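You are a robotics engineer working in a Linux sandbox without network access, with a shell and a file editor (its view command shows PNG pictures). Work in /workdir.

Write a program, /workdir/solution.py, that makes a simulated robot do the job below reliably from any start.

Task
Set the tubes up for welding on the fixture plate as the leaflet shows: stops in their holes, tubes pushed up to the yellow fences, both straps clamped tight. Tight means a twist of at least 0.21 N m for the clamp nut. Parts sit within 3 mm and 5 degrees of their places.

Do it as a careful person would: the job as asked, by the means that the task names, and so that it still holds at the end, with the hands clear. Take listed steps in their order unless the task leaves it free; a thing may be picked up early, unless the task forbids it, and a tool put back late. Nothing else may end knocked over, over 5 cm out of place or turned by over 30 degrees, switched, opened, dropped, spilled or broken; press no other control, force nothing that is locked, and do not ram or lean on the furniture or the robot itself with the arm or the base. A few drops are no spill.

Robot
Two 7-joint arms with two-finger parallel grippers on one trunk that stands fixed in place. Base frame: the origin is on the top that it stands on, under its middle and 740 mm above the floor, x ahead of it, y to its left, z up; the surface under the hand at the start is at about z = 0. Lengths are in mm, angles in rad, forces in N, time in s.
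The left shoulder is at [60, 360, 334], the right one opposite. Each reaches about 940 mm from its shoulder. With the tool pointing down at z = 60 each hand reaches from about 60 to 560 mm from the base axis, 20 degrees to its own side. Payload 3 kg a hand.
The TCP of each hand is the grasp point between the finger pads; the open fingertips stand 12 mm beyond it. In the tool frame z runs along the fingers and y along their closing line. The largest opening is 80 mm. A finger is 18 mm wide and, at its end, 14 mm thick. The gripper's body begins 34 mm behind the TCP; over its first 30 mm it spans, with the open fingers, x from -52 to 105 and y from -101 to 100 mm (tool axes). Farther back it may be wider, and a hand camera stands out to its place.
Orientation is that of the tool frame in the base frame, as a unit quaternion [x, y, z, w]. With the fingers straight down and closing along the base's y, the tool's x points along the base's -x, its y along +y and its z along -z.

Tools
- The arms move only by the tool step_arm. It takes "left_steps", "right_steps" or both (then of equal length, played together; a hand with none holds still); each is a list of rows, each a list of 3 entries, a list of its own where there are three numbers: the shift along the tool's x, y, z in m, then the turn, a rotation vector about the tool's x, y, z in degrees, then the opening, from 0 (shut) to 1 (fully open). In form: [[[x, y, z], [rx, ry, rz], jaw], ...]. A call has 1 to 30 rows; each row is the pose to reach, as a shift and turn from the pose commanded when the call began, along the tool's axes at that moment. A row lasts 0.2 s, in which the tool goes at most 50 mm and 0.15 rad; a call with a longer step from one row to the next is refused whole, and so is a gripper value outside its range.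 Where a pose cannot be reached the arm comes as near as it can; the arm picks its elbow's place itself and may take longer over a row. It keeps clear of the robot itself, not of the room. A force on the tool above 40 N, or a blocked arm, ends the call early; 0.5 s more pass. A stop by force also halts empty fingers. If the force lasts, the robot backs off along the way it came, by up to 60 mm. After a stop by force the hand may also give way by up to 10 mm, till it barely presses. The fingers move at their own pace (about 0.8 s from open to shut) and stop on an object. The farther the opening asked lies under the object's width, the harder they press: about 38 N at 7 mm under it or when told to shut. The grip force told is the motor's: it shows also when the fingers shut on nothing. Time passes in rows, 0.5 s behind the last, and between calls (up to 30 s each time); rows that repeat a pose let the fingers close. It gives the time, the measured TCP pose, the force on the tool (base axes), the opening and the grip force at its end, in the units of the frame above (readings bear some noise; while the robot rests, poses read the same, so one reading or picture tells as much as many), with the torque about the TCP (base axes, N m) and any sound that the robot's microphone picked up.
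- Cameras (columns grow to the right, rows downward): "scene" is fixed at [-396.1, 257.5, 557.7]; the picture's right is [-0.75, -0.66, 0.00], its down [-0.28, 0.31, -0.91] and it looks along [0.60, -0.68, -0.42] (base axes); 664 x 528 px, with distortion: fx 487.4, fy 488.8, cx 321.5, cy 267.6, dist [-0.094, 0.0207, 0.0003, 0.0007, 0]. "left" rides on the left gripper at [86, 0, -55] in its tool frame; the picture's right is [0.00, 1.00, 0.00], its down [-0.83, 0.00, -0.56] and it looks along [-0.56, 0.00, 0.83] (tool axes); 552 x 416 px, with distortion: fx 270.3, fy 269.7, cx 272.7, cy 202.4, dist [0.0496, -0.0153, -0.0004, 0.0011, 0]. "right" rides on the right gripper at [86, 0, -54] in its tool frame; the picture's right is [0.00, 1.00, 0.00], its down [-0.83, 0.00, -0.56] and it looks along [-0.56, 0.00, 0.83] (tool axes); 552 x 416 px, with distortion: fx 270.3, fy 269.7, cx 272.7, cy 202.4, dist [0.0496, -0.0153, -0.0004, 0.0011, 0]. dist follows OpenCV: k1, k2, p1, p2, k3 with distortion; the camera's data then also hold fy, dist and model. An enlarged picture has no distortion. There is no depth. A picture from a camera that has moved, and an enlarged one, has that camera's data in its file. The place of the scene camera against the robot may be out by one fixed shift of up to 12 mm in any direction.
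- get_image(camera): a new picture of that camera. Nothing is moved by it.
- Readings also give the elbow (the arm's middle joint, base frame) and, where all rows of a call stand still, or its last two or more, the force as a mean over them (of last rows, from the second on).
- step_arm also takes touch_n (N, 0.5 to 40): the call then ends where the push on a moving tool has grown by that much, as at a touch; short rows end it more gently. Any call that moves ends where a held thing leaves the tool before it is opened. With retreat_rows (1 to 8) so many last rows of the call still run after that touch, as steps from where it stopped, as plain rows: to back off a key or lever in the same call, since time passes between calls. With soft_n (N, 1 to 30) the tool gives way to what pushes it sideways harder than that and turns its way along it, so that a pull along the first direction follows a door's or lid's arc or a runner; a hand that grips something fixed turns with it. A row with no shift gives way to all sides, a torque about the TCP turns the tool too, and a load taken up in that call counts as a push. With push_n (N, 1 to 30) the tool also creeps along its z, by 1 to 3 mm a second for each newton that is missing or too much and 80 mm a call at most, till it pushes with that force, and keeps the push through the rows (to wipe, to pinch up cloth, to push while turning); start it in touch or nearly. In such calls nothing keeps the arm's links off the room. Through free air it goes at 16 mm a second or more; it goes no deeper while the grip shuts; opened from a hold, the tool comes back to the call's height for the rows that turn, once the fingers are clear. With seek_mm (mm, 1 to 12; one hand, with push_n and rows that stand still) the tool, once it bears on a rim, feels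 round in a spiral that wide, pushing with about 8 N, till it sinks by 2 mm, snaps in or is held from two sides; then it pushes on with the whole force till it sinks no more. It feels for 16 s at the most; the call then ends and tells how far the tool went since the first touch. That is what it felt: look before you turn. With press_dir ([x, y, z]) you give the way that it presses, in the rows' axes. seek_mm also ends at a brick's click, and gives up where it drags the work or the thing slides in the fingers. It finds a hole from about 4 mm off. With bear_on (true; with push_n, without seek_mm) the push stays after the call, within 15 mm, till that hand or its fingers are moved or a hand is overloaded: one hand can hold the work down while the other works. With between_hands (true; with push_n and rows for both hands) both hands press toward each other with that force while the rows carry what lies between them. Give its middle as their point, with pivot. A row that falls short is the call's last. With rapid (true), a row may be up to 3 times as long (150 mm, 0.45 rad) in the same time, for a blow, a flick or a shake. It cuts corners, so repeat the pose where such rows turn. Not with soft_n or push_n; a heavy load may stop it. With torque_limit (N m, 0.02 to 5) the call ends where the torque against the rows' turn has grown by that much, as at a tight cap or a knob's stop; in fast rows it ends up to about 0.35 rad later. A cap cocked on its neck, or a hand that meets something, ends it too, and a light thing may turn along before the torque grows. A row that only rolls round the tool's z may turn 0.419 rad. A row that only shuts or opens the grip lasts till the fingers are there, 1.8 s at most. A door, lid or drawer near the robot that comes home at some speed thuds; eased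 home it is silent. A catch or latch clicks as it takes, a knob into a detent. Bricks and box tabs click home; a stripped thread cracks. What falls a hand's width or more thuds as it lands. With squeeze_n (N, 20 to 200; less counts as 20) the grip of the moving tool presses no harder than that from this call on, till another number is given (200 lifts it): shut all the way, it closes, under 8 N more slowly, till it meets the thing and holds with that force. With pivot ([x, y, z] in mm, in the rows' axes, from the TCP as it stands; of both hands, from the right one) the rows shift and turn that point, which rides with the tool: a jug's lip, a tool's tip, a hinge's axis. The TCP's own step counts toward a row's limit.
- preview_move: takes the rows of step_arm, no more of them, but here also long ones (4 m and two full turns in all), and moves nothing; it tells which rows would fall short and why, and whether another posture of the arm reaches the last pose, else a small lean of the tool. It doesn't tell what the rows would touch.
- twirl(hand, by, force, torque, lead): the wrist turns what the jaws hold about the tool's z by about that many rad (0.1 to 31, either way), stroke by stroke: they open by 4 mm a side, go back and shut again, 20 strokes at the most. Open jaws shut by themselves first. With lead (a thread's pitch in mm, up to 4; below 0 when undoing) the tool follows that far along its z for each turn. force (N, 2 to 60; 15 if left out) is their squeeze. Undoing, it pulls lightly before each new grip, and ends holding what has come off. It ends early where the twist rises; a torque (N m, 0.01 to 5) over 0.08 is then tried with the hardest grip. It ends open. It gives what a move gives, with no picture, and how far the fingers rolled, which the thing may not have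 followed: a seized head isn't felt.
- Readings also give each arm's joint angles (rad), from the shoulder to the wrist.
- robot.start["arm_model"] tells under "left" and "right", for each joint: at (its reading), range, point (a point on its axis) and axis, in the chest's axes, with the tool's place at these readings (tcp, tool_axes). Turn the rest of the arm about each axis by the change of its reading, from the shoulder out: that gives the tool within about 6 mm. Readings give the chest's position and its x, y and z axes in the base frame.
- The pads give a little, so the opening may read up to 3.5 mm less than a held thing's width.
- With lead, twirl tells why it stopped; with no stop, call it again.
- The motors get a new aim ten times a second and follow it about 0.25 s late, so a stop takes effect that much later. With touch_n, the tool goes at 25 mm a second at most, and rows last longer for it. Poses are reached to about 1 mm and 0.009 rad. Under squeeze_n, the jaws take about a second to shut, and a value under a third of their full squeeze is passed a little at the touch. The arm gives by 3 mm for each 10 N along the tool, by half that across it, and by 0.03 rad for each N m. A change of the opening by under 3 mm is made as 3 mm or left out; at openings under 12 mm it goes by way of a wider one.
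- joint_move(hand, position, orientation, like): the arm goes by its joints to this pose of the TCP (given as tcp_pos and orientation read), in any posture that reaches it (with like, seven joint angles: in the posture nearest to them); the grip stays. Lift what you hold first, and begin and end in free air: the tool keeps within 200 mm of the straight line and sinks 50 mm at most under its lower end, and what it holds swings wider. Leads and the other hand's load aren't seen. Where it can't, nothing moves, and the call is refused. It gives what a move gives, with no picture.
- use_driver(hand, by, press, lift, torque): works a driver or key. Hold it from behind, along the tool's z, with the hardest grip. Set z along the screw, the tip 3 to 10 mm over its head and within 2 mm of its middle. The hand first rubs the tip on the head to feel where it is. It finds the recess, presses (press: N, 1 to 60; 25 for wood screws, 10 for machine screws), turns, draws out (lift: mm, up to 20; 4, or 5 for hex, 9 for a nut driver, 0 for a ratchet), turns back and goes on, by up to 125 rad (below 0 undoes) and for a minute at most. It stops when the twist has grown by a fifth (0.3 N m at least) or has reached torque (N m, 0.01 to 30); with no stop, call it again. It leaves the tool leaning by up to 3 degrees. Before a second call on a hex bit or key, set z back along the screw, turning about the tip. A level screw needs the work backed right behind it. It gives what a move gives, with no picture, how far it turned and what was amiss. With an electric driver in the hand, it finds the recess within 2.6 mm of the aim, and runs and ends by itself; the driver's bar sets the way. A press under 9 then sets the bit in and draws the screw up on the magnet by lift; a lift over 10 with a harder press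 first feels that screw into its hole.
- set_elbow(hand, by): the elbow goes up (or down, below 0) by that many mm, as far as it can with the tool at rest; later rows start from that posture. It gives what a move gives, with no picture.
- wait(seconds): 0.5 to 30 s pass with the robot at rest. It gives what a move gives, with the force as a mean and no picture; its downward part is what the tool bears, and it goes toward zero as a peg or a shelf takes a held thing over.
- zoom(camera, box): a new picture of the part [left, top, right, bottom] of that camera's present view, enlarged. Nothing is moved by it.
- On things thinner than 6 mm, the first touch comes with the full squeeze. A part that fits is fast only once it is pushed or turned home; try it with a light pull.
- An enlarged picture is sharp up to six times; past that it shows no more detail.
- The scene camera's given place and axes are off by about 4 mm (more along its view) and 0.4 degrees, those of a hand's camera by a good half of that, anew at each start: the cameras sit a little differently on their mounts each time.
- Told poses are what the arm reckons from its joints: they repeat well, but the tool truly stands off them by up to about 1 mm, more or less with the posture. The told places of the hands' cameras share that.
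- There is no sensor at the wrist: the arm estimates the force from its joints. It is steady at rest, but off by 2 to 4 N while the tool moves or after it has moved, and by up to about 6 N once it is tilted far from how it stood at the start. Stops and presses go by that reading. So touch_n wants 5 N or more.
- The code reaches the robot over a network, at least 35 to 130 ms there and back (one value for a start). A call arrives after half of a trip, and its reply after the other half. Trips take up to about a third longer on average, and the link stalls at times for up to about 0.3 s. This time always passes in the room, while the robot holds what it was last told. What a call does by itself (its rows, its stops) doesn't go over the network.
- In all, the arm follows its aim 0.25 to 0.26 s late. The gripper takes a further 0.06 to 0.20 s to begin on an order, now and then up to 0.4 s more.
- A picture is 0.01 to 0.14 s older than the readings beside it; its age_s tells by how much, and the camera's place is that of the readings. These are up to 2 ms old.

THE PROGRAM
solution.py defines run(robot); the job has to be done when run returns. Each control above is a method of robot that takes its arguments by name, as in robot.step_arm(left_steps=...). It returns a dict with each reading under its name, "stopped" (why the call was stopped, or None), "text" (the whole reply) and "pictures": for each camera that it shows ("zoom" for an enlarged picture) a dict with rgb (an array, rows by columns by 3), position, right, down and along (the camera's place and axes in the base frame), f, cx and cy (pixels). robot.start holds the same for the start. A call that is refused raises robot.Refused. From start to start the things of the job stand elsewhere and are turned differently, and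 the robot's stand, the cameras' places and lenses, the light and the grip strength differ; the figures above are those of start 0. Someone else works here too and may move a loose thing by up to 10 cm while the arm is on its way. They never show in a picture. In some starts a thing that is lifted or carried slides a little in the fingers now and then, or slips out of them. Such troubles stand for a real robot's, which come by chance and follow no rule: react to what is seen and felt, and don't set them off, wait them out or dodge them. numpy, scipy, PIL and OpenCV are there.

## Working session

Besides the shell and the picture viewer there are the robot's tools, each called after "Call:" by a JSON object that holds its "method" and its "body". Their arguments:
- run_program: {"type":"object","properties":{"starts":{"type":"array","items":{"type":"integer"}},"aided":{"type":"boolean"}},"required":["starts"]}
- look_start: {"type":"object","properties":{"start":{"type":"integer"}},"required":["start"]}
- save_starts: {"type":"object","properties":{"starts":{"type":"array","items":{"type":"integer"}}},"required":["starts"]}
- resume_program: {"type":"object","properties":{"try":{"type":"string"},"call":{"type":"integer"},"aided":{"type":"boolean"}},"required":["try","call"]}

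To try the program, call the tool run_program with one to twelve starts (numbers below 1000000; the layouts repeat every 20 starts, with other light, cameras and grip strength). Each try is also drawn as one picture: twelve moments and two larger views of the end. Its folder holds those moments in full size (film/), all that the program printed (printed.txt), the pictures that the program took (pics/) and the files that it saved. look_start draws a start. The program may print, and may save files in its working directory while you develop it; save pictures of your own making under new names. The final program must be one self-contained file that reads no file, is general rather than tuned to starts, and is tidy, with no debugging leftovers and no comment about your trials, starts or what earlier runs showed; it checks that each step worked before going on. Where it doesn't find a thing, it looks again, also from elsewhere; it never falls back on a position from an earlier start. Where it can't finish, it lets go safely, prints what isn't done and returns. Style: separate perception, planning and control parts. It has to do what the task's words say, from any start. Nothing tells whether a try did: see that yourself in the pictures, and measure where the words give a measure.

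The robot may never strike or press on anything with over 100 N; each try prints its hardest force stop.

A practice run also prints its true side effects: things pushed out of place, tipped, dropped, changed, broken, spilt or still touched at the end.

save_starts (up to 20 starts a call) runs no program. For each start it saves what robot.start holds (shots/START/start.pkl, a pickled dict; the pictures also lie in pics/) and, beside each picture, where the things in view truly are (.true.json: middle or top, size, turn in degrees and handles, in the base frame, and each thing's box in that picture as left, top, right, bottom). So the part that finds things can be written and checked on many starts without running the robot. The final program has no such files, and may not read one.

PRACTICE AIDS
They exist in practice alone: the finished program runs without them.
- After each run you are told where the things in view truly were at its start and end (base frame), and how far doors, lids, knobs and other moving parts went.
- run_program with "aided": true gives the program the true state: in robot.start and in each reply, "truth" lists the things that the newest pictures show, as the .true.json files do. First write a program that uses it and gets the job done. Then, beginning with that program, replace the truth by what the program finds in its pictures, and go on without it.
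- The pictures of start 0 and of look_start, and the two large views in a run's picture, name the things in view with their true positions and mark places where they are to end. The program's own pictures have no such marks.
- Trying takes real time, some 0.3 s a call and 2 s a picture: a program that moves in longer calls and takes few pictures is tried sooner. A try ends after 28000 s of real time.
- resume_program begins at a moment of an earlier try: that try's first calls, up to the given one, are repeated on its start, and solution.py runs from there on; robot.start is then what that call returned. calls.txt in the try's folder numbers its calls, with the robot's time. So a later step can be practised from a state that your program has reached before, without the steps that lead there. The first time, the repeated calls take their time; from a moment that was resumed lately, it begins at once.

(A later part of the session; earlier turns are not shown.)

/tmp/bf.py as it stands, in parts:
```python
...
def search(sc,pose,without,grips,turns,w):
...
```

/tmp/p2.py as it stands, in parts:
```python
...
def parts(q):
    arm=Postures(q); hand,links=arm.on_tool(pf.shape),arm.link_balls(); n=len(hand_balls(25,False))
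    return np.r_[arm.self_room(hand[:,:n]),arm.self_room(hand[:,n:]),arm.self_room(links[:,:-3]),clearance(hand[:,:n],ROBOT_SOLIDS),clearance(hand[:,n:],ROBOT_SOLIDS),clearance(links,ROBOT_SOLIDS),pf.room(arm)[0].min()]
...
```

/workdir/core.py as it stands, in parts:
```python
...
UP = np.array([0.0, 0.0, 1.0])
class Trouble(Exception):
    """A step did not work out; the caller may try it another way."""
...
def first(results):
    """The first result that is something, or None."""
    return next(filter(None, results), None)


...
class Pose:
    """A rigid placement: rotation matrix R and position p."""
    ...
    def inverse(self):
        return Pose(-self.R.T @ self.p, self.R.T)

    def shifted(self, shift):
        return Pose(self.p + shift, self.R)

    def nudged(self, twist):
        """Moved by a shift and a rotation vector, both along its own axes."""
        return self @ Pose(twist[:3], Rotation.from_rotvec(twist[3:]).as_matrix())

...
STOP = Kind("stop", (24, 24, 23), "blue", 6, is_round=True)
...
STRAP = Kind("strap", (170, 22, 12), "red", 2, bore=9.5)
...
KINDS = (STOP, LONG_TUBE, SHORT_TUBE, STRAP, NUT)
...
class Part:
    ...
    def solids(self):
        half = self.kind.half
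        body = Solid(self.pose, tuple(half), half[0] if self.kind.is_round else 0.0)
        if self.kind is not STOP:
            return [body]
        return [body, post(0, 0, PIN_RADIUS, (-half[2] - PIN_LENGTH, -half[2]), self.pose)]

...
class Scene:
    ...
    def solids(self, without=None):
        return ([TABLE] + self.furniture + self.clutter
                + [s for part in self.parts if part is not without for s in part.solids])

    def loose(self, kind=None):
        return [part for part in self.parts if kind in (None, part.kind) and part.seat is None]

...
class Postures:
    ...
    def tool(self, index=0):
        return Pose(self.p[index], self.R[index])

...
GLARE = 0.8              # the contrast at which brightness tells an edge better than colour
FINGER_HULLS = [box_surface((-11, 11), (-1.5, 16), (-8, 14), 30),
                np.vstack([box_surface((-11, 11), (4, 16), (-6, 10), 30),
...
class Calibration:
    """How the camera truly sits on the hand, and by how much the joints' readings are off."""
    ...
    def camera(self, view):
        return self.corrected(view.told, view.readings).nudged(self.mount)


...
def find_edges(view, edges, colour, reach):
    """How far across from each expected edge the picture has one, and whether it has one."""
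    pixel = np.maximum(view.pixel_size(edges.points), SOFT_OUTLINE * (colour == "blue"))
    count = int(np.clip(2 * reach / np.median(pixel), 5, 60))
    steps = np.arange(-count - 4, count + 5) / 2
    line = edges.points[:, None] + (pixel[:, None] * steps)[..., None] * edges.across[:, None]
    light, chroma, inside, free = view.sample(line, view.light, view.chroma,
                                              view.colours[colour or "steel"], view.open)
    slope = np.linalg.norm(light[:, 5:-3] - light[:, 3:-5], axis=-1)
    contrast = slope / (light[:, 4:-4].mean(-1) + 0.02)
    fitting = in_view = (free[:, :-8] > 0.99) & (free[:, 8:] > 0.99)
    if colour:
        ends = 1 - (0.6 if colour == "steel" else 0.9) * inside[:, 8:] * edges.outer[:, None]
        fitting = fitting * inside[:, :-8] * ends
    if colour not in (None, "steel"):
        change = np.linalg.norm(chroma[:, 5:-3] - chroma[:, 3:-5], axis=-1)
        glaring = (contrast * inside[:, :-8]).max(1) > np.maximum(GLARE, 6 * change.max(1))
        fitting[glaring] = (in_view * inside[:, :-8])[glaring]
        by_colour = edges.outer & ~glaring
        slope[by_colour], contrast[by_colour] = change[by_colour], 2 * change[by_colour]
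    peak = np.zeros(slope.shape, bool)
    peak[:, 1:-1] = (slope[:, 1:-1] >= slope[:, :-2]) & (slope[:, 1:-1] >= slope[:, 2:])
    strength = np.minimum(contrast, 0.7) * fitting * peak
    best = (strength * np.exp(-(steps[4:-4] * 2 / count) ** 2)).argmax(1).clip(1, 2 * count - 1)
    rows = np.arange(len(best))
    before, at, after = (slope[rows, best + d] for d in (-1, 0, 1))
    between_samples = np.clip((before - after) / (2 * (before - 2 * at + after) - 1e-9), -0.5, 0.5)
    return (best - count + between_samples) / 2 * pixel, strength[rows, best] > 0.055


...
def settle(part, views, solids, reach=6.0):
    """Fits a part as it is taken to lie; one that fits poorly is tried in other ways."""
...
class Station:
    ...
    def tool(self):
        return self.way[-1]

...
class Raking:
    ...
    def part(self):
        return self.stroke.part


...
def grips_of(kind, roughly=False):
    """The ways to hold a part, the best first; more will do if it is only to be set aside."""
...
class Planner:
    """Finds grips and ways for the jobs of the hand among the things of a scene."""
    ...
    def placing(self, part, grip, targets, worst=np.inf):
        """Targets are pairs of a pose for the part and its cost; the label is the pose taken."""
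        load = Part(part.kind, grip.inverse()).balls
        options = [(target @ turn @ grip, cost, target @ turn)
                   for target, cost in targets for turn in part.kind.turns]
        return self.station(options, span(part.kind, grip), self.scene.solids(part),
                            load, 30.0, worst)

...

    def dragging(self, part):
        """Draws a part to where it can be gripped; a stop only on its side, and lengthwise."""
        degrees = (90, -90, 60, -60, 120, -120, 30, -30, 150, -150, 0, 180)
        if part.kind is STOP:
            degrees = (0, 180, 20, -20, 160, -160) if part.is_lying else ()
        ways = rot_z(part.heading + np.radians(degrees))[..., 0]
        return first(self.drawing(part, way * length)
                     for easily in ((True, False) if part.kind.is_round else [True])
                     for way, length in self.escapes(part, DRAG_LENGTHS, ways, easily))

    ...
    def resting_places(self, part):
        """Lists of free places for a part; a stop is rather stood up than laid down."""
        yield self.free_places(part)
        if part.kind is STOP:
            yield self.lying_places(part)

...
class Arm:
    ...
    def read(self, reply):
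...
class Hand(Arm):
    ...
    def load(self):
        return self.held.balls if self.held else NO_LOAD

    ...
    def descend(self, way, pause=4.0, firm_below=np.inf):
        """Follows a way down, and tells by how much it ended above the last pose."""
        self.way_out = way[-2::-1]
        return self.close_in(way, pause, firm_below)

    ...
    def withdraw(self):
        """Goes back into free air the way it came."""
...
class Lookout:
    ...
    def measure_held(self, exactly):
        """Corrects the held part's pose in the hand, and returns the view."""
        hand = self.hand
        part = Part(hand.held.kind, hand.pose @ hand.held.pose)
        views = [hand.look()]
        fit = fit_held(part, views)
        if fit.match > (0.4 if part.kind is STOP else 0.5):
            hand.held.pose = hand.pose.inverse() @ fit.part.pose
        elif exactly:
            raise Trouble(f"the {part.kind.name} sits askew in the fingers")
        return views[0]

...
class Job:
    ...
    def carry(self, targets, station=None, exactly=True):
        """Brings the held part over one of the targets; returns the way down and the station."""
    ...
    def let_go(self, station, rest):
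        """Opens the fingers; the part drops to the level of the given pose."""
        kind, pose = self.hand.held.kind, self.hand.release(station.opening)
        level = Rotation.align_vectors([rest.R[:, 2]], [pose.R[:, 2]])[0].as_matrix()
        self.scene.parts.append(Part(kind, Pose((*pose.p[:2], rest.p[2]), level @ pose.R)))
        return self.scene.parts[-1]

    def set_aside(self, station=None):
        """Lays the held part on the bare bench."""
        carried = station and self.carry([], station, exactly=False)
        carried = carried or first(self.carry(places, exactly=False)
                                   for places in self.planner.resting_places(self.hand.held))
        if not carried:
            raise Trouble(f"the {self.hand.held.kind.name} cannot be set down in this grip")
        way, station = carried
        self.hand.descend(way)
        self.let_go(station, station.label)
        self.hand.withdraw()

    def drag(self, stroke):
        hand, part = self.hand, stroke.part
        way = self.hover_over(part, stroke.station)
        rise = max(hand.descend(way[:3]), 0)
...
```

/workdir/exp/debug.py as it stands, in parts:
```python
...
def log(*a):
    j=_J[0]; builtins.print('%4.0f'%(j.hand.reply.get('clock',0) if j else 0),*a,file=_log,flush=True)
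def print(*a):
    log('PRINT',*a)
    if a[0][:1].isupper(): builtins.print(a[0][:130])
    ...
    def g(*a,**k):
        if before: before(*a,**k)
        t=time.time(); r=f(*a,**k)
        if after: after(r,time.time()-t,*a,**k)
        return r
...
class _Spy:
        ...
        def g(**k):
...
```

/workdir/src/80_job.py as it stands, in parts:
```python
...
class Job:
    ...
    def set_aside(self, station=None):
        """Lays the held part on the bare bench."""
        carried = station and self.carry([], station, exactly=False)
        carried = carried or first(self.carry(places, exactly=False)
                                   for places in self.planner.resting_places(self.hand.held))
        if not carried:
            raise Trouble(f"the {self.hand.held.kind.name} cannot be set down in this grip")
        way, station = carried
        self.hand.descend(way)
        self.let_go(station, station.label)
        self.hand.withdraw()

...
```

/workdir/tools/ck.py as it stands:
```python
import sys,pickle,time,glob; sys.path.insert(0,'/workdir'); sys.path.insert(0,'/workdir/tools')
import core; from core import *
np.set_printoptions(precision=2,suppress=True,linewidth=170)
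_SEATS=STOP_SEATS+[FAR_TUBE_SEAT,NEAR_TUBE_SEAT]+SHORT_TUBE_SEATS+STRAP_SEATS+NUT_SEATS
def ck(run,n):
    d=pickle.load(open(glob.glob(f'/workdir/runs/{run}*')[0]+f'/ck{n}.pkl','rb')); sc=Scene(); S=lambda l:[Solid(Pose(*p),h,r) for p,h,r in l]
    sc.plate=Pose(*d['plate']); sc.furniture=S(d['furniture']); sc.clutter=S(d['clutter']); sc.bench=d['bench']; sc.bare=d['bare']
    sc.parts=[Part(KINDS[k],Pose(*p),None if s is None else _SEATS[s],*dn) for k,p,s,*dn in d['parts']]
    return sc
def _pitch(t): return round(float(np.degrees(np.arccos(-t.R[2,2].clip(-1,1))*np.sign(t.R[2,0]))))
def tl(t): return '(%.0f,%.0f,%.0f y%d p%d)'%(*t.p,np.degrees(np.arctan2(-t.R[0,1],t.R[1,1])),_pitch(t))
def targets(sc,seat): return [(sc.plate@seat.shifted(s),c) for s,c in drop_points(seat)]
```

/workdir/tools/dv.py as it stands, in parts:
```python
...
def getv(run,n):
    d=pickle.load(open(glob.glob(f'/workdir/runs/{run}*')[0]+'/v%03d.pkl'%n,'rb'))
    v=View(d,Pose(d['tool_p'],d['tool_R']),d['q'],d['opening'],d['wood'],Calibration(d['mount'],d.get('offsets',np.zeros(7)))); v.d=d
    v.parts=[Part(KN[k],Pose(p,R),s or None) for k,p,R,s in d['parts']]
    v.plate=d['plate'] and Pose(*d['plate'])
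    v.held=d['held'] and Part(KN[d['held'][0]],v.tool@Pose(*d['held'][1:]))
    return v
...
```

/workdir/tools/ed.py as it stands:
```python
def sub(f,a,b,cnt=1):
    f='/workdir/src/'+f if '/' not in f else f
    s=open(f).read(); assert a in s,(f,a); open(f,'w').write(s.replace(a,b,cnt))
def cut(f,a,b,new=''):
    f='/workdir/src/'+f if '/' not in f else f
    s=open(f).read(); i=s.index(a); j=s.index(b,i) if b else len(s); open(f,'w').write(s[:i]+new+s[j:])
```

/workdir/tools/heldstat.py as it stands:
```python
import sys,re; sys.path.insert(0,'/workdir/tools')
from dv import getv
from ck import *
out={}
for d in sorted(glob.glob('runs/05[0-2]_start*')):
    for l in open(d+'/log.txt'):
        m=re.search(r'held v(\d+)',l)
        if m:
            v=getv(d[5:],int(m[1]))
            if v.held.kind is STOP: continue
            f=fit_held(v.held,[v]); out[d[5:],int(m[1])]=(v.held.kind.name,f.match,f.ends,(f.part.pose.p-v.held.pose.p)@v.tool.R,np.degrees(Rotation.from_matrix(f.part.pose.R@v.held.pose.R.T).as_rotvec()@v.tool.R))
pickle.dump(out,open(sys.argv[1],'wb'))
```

View /workdir/v/t.png

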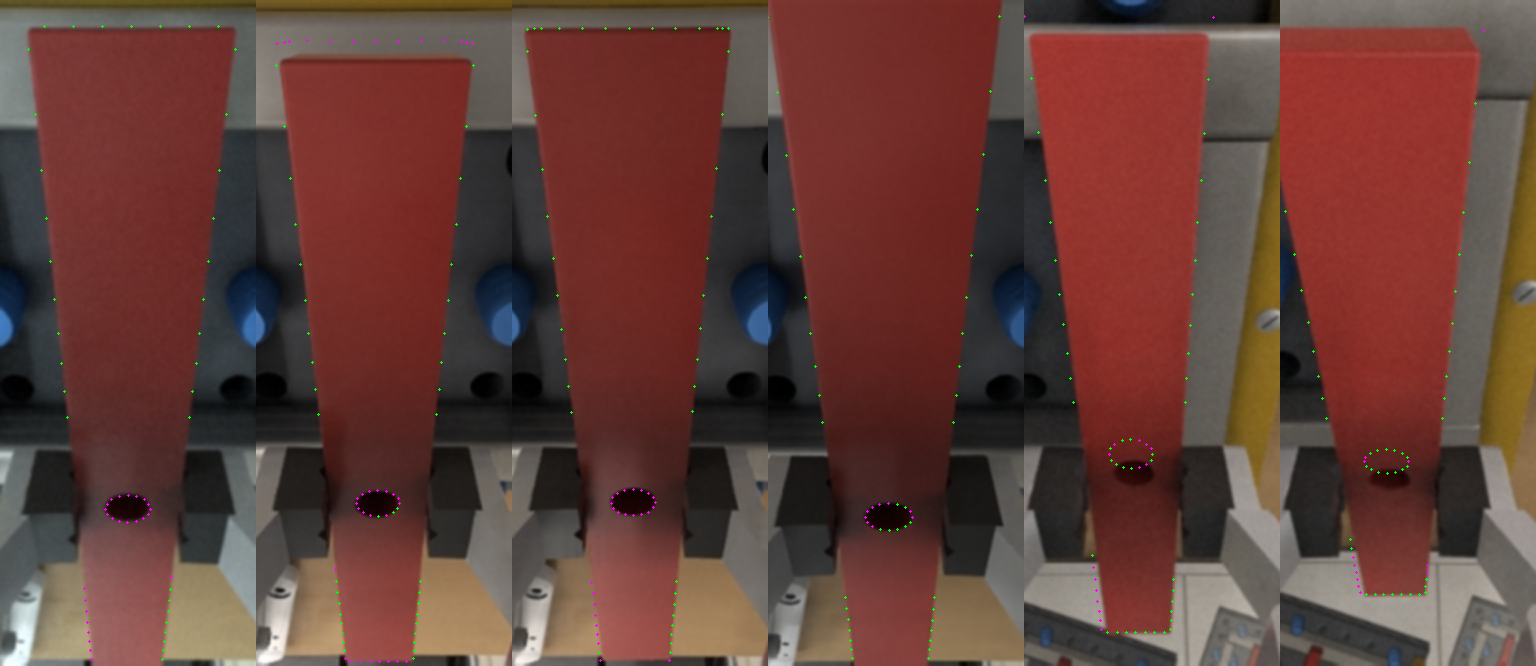

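```bash
cd /workdir && export OMP_NUM_THREADS=1 && cp core.py /tmp/core_old.py && python3 - <<'EOF'
exec(open('tools/ed.py').read())
f='src/30_views.py'
sub(f,'''    peak = np.zeros(slope.shape, bool)
''','''    if colour == "red":
        fitting[~edges.outer] = (in_view & (contrast > DARK_BORE))[~edges.outer]
    peak = np.zeros(slope.shape, bool)
''')
sub(f,'''FINGER_HULLS = [''','''DARK_BORE = 0.3          # the least contrast at the rim of a strap's hole, whatever its colour
FINGER_HULLS = [''')
sub('src/70_lookout.py','(0.4 if part.kind is STOP else 0.5)','(0.4 if part.kind.is_round else 0.5)')
cut('src/80_job.py','    def set_aside','    def drag','''    def set_aside(self, station=None):
        """Lays the held part on the bare bench, or as near to it as the fingers allow."""
        hand = self.hand
        for rise in (0, 3, 10, 25):
            carried = station and not rise and self.carry([], station, exactly=False) or first(
                self.carry([(pose.shifted(rise * UP), cost) for pose, cost in places], None, False)
                for places in self.planner.resting_places(hand.held))
            if carried:
                way, station = carried
                hand.descend([*way[:-1], way[-1].shifted(-rise * UP)], 4 + rise)
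                self.let_go(station, station.label.shifted(-rise * UP))
                return hand.withdraw()
        raise Trouble(f"the {hand.held.kind.name} cannot be set down in this grip")

''')
EOF
./build.sh exp/debug.py; python3 tools/lint.py; grep -n "def set_aside" -A18 src/80_job.py;  python3 tools/heldstat.py /tmp/h1.pkl; cat > /tmp/c.py <<'EOF'
import pickle,numpy as np
np.set_printoptions(precision=2,suppress=True,linewidth=170)
o=pickle.load(open('/tmp/h0.pkl','rb'));n=pickle.load(open('/tmp/h1.pkl','rb'))
for k in ('long tube','short tube','strap','nut'):
    print(k,np.percentile([v[1] for v in n.values() if v[0]==k],[0,5,10,25,50]))
for k,v in o.items():
    w=n[k]
    if w[0]=='strap' and w[1]<0.8 or np.abs(v[3]-w[3]).max()>0.3 or abs(v[1]-w[1])>0.1: print(k,v[0],'%.2f'%v[1],v[3],'->','%.2f %.2f'%w[1:3],*w[3:])
EOF
python3 /tmp/c.py
```

```text
0 long lines; max 0
145:    def set_aside(self, station=None):
146-        """Lays the held part on the bare bench, or as near to it as the fingers allow."""
147-        hand = self.hand
148-        for rise in (0, 3, 10, 25):
149-            carried = station and not rise and self.carry([], station, exactly=False) or first(
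150-                self.carry([(pose.shifted(rise * UP), cost) for pose, cost in places], None, False)
151-                for places in self.planner.resting_places(hand.held))
152-            if carried:
153-                way, station = carried
154-                hand.descend([*way[:-1], way[-1].shifted(-rise * UP)], 4 + rise)
155-                self.let_go(station, station.label.shifted(-rise * UP))
156-                return hand.withdraw()
157-        raise Trouble(f"the {hand.held.kind.name} cannot be set down in this grip")
158-
159-    def drag(self, stroke):
160-        hand, part = self.hand, stroke.part
161-        way = self.hover_over(part, stroke.station)
162-        rise = max(hand.descend(way[:3]), 0)
163-        if rise > 2 * SEATED:
long tube [0.58 0.72 0.76 0.86 0.92]
short tube [0.54 0.74 0.81 0.89 1.  ]
strap [0.29 0.78 0.92 0.98 1.  ]
nut [0.5  0.69 0.79 0.91 1.  ]
('050_start201', 81) strap 1.00 [0.01 0.06 0.34] -> 0.73 0.43 [0.02 0.06 0.32] [ 0.01  0.14 -0.06]
('050_start202', 64) strap 0.71 [-0.41  0.08  0.28] -> 0.73 1.00 [-0.41  0.08  0.33] [ 0.06 -0.19  0.24]
('050_start206', 66) strap 0.82 [-0.32  0.26 -0.06] -> 1.00 1.00 [-0.32  0.24 -0.07] [0.01 0.08 0.09]
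('051_start216', 72) strap 0.80 [10.04 -0.09  3.64] -> 1.00 1.00 [0.14 0.1  6.26] [0.01 0.69 0.06]
('051_start216', 73) strap 0.77 [ 0.   -0.08 -1.37] -> 0.29 0.11 [-0.02  0.31 -0.36] [0.02 0.05 0.22]
('051_start216', 74) strap 0.93 [0.03 0.49 0.44] -> 0.98 0.81 [-9.46  0.56  2.99] [-0.01  0.05 -0.24]
('051_start238', 72) strap 0.73 [-0.49  0.3   0.37] -> 1.00 1.00 [-0.49  0.28  0.35] [0.02 0.02 0.22]
('052_start240', 69) strap 0.42 [-0.53 -0.29  0.28] -> 0.81 1.00 [-0.48 -0.31  0.48] [-0.02  0.06  0.1 ]
('052_start248', 75) strap 0.35 [-0.28  0.1   0.37] -> 0.73 0.51 [-0.46  0.06  0.34] [ 0.   -0.03  0.13]
('052_start248', 76) strap 0.73 [-0.34  0.03  0.08] -> 0.73 0.51 [-0.32  0.03  0.07] [-0.   -0.13  0.1 ]
('052_start248', 86) strap 0.46 [-0.12 -0.02 -0.32] -> 0.86 1.00 [-0.1  -0.01 -0.2 ] [ 0.    0.08 -0.04]
('052_start248', 95) strap 0.70 [-0.4   0.09 -0.05] -> 0.90 1.00 [-0.39  0.05 -0.18] [0.   0.04 0.07]
('052_start254', 59) strap 0.71 [-0.26  0.05 -0.35] -> 1.00 1.00 [-0.26  0.02 -0.37] [-0.    0.09  0.14]
('052_start258', 77) strap 0.73 [-0.33  0.06  0.51] -> 0.98 1.00 [-0.34  0.01  0.44] [-0.01 -0.09  0.22]
('052_start259', 80) strap 0.69 [-0.07  0.26 -0.2 ] -> 1.00 1.00 [-0.06  0.23 -0.21] [0.01 0.07 0.28]
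```

```bash
cd /workdir && export OMP_NUM_THREADS=1 && cat > /tmp/d.py <<'EOF'
import sys,re; sys.path.insert(0,'/workdir/tools'); sys.path.insert(0,'/tmp')
from dv import getv
from ck import *
import core_old
new=core.find_edges; R=[];S=[]
def both(f):
    out=[]
    for fe in (core_old.find_edges,new): core.find_edges=fe; out.append(f())
    return out
for d in sorted(glob.glob('runs/05[0-2]_start*')):
    run=d[5:]; sc=ck(run,1)
    V=[getv(run,n) for n in range(1,7)]
    cal=getv(run,14).d
    for v in V: v.camera=Calibration(cal['mount'],cal['offsets']).camera(v)
    for p in sc.loose(STRAP):
        a,b=both(lambda:settle(p,V,sc.solids(p))); S.append((a.match,b.match,a.ends,b.ends,np.linalg.norm(a.part.pose.p-b.part.pose.p)))
    for l in open(d+'/log.txt'):
        m=re.search(r'settle v(\d+) strap.*at \[(.*)\]',l)
        if m:
            v=getv(run,int(m[1])); at=np.array(m[2].split(),float); sc.parts=v.parts
            p=min((p for p in v.parts if p.kind is STRAP),key=lambda p:np.linalg.norm(p.pose.p-at))
            a,b=both(lambda:settle(p,[v],sc.solids(p))); R.append((a.match,b.match,a.ends,b.ends,np.linalg.norm(a.part.pose.p-b.part.pose.p)))
for X in (S,R): print(len(X)); print(np.percentile(X,[0,5,25,50,100],axis=0))
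EOF
python3 /tmp/d.py
```

```text
64
[[0.94 0.94 0.87 0.91 0.  ]
 [0.97 0.96 0.96 0.96 0.  ]
 [0.99 0.99 1.   1.   0.  ]
 [1.   1.   1.   1.   0.  ]
 [1.   1.   1.   1.   0.1 ]]
109
[[0.47 0.49 0.28 0.57 0.  ]
 [0.79 0.83 0.68 0.71 0.  ]
 [1.   1.   1.   1.   0.  ]
 [1.   1.   1.   1.   0.  ]
 [1.   1.   1.   1.   3.75]]
```

```bash
cd /workdir && export OMP_NUM_THREADS=1 && cat > /tmp/e.py <<'EOF'
import sys; sys.path.insert(0,'/workdir/tools')
from ck import *
import collections
rng=np.random.default_rng(int(sys.argv[1])); C=collections.Counter(); t0=time.time()
runs=[d[5:] for d in sorted(glob.glob('runs/05[0-2]_start*'))]
while time.time()-t0<300:
    run=rng.choice(runs); n=rng.integers(1,14); sc=ck(run,n); pl=Planner(sc)
    kind=KINDS[rng.integers(5)]
    if not sc.loose(kind): continue
    sc.parts.remove(sc.loose(kind)[0]); G=grips_of(kind,True); g=G[rng.integers(len(G))]
    tw=np.r_[rng.normal(0,1),rng.normal(0,.5),rng.uniform(-3,8),0,rng.normal(0,0.01 if kind.is_round else 0.15),0]
    held=Part(kind,Pose().nudged(tw)@g.tool.inverse())
    for rise in (0,3,10,25,None):
        if rise is None: print('FAIL',run,n,kind.name,g.tool.p,g.tool.R[:,2],tw); break
        if first(pl.placing(held,held.pose.inverse(),[(p.shifted(rise*UP),c) for p,c in places]) for places in pl.resting_places(held)): break
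    C[kind.name,rise]+=1
print(sorted(C.items(),key=str))
EOF
python3 /tmp/e.py 1 > /tmp/e1.txt & python3 /tmp/e.py 2; wait; cat /tmp/e1.txt
```

```text
FAIL 052_start258 9 strap [-10.5    0.    10.89] [-0.5   0.   -0.87] [-0.99 -0.16  5.12  0.   -0.26  0.  ]
[(('long tube', 0), 200), (('nut', 0), 297), (('nut', 3), 27), (('short tube', 0), 286), (('short tube', 25), 1), (('short tube', 3), 1), (('stop', 0), 156), (('stop', 3), 3), (('strap', 0), 218), (('strap', 10), 1), (('strap', 3), 58), (('strap', None), 1)]
FAIL 051_start238 2 strap [13.5   0.   10.89] [-0.5   0.   -0.87] [-0.18 -0.32  7.19  0.   -0.16  0.  ]
FAIL 052_start256 3 stop [ 9.12  0.   -2.12] [-0.71  0.    0.71] [-2.75 -0.43  7.27  0.   -0.02  0.  ]
[(('long tube', 0), 217), (('nut', 0), 303), (('nut', 3), 34), (('short tube', 0), 277), (('stop', 0), 152), (('stop', 3), 1), (('stop', None), 1), (('strap', 0), 262), (('strap', 10), 2), (('strap', 3), 52), (('strap', None), 1)]
```

```bash
cd /workdir && export OMP_NUM_THREADS=1 && python3 - <<'EOF'
exec(open('tools/ed.py').read())
sub('src/80_job.py','''        for rise in (0, 3, 10, 25):
            carried = station and not rise and self.carry([], station, exactly=False) or first(
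                self.carry([(pose.shifted(rise * UP), cost) for pose, cost in places], None, False)
                for places in self.planner.resting_places(hand.held))
''','''        carried = station and self.carry([], station, exactly=False)
        for rise in (0, 3, 10, 25):
            choices = ([(pose.shifted(rise * UP), cost) for pose, cost in places]
                       for places in self.planner.resting_places(hand.held))
            carried = carried or first(self.carry(places, exactly=False) for places in choices)
''')
EOF
./build.sh exp/debug.py; python3 tools/lint.py; grep -n -B4 -A3 "passed its limit" runs/052_start*/log.txt | cut -c10-230
```

```text
0 long lines; max 0
start255/log.txt-140- 613 freeing the short tube at (393, -730) Stroke the short tube at (393, -730) 4s
start255/log.txt-141- 613 drag the short tube at (393, -730) [13.45 48.16  0.  ] (393,-730,36.9 y-105 p0) cost 1.3
start255/log.txt-142- 621   settle v51 short tube m 1.00 s 1.00 d [-0.08  0.32  0.  ] at [ 393.19 -730.17   12.39] e 1.00
start255/log.txt-143- 627   descend gap 0.8 off [ 0.53 -0.22] cmd [ 0.27 -0.38  0.12] deg 0.33 F [1.  0.6 1.7] 
start255/log.txt:144: 632   play False [ 406.14 -686.76   37.57] want [ 406.72 -682.03   32.17] F [0.1 1.  0.6] in row 14 : passed its limit at 40 N (the readings are from after the stop)
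start255/log.txt:145: 632   drawn [-0.58 -4.72 -0.1 ] F [0.1 1.  0.6] in row 14 : passed its limit at 40 N (the readings are from after the stop)
start255/log.txt-146- 634   settle v52 short tube m 0.19 s 1.00 d [ 0.71 -0.2   0.  ] at [ 407.44 -682.23   12.39] e 0.71
start255/log.txt-147- 634 PRINT Looking again: the short tube at (407, -682) is no longer there.
start255/log.txt-148- 653   review v58 True lo(-0.4,-0.8,0.0) lo(-2.0,-7.6,0.0) sh(-0.0,-2.9,0.1)

start258/log.txt-120- 578   shift [0.14 0.  ]
start258/log.txt-121- 578   inspect v44 long tube [  27.86 -108.62    0.  ] deg -0.08
start258/log.txt-122- 578 shove {'firmly': False} 0.0 the long tube at (219, -472) [  0.03 101.58  -0.  ] (219,-633,39.5 y179 p0) cost 0.9
start258/log.txt-123- 590   descend gap -0.6 off [0.25 0.25] cmd [-0.33 -0.04 -0.24] deg 0.45 F [-0.1  0.   0.3] 
start258/log.txt:124: 594   play False [ 218.29 -565.14   40.53] want [ 218.73 -523.47   39.47] F [ 1.4 -1.4  1.2] in row 19 : passed its limit at 40 N (the readings are from after the stop)
start258/log.txt-125- 594   creep left 42.88 cmd 42.88 deg 0.38 F [ 1.4 -1.4  1.2]
start258/log.txt-126- 604   settle v45 long tube m 1.00 s 1.00 d [ -0.17 -38.     0.  ] at [ 218.61 -408.77   32.97] e 1.00
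start258/log.txt-127- 604   shift [ 0.08 -0.32]
start258/log.txt-128- 604   inspect v45 long tube [ 27.71 -44.72  -0.  ] deg 0.10
start258/log.txt-129- 604 shove {'firmly': False} 0.0 the long tube at (219, -408) [-0.11 37.77 -0.  ] (219,-569,39.5 y0 p0) cost 0.6
start258/log.txt-130- 617   descend gap -0.6 off [ 0.32 -0.2 ] cmd [-0.1  -0.09 -0.14] deg 0.26 F [ 1.6 -1.   1.5] 
start258/log.txt:131: 619   play False [ 218.95 -542.66   39.76] want [ 218.85 -523.38   39.47] F [ 0.8 -1.3  0.6] in row 9 : passed its limit at 40 N (the readings are from after the stop)
start258/log.txt-132- 619   creep left 20.49 cmd 20.49 deg -0.03 F [ 0.8 -1.3  0.6]
start258/log.txt-133- 628   settle v46 long tube m 1.00 s 1.00 d [  0.83 -15.59   0.  ] at [ 219.24 -386.27   32.97] e 1.00
start258/log.txt-134- 628   shift [ 0.3  -0.18]

start259/log.txt-158- 689 freeing the short tube at (393, -848) Stroke the short tube at (393, -848) 2s
start259/log.txt-159- 689 drag the short tube at (393, -848) [16.7  62.82  0.  ] (390,-858,39.3 y-104 p-22) cost 2.7
start259/log.txt-160- 696   settle v54 short tube m 1.00 s 1.00 d [-0.6  -0.94  0.  ] at [ 392.22 -849.16   12.35] e 1.00
start259/log.txt-161- 701   descend gap 1.0 off [-0.37 -0.13] cmd [0.27 0.16 0.04] deg 0.46 F [-1.1 -0.3  2.1] 
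start259/log.txt:162: 703   play False [ 389.55 -858.92   40.3 ] want [ 389.73 -858.69   34.89] F [-24.32  26.58  78.73] in row 5 : passed its limit at 40 N (the readings are from after the stop)
start259/log.txt:163: 703   drawn [-16.61 -63.12  -0.1 ] F [-24.32  26.58  78.73] in row 5 : passed its limit at 40 N (the readings are from after the stop)
start259/log.txt-164- 706   settle v55 short tube m 0.00 s 1.00 d [0. 0. 0.] at [ 408.65 -786.27   12.35] e 0.00
start259/log.txt-165- 706 PRINT Looking again: the short tube at (409, -786) is no longer there.
start259/log.txt-166- 728   review v61 True lo(-0.3,-0.4,0.1) lo(-1.3,-7.9,0.2) sh(0.3,-0.8,0.3) sh(0.1,0.7,0.3)

start259/log.txt-168- 728 == put_in short tube [ -49.  -225.    12.5] ck12
start259/log.txt-169- 728 freeing the short tube at (393, -848) Stroke the short tube at (393, -848) 2s
start259/log.txt-170- 728 drag the short tube at (393, -848) [16.82 62.79  0.  ] (390,-857,39.3 y-104 p-22) cost 2.7
start259/log.txt-171- 751   settle v62 short tube m 1.00 s 1.00 d [-0.54 -1.01  0.  ] at [ 392.46 -848.76   12.35] e 1.00
start259/log.txt:172: 756   play False [ 390.29 -858.22   40.52] want [ 389.2  -859.27   39.07] F [-2.4 -0.7  0.2] in row 5 : passed its limit at 40 N (the readings are from after the stop)
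start259/log.txt-173- 757   play True [ 389.79 -859.01   40.21] want [ 389.2  -859.27   39.07] F [-2.1  1.4  3.4] 
start259/log.txt-174- 757   descend gap 0.9 off [-0.21 -0.72] cmd [-0.8  -0.97 -0.27] deg 0.22 F [-2.1  1.4  3.4] 
start259/log.txt-175- 763   drawn [ 2.04 -1.48 -0.08] F [-2.   2.  10.8] 
```

```bash
cd /workdir && python3 - <<'EOF'
import glob,re,numpy as np
n=0
for f in sorted(glob.glob('runs/0[3-5]*/log.txt')):
    L=open(f).read().split('\n'); n+=1
    for i,l in enumerate(L):
        m=re.search(r' F \[([^\]]*)\]',l)
        if m and ' play ' in l:
            F=np.linalg.norm(np.array(m[1].split(),float))
            if F>35:
                ctx=[x for x in L[:i] if re.match(r' *\d+ (drag|shove|pick|== t|rake)',x)]
                print(f[5:-8],round(F),ctx[-1][:110] if ctx else '')
print(n)
EOF
```

```text
052_start259 87  689 drag the short tube at (393, -848) [16.7  62.82  0.  ] (390,-858,39.3 y-104 p-22) cost 2.7
129
```

```bash
cd /workdir && ls runs/052_start259 | grep -v "pkl" ; grep -oh "passed its limit at [0-9]* N" runs/0[3-5]*/log.txt | sort | uniq -c | sort -k6 -n
```

```text
calls.txt
film
film.png
log.txt
pics
printed.txt
solution.py
     39 passed its limit at 40 N
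      4 passed its limit at 41 N
      1 passed its limit at 42 N
      5 passed its limit at 44 N
      4 passed its limit at 46 N
      1 passed its limit at 49 N
      4 passed its limit at 50 N
      2 passed its limit at 52 N
      2 passed its limit at 54 N
      1 passed its limit at 55 N
      1 passed its limit at 56 N
      1 passed its limit at 59 N
      1 passed its limit at 62 N
      1 passed its limit at 63 N
      1 passed its limit at 64 N
      1 passed its limit at 67 N
      1 passed its limit at 367 N
```

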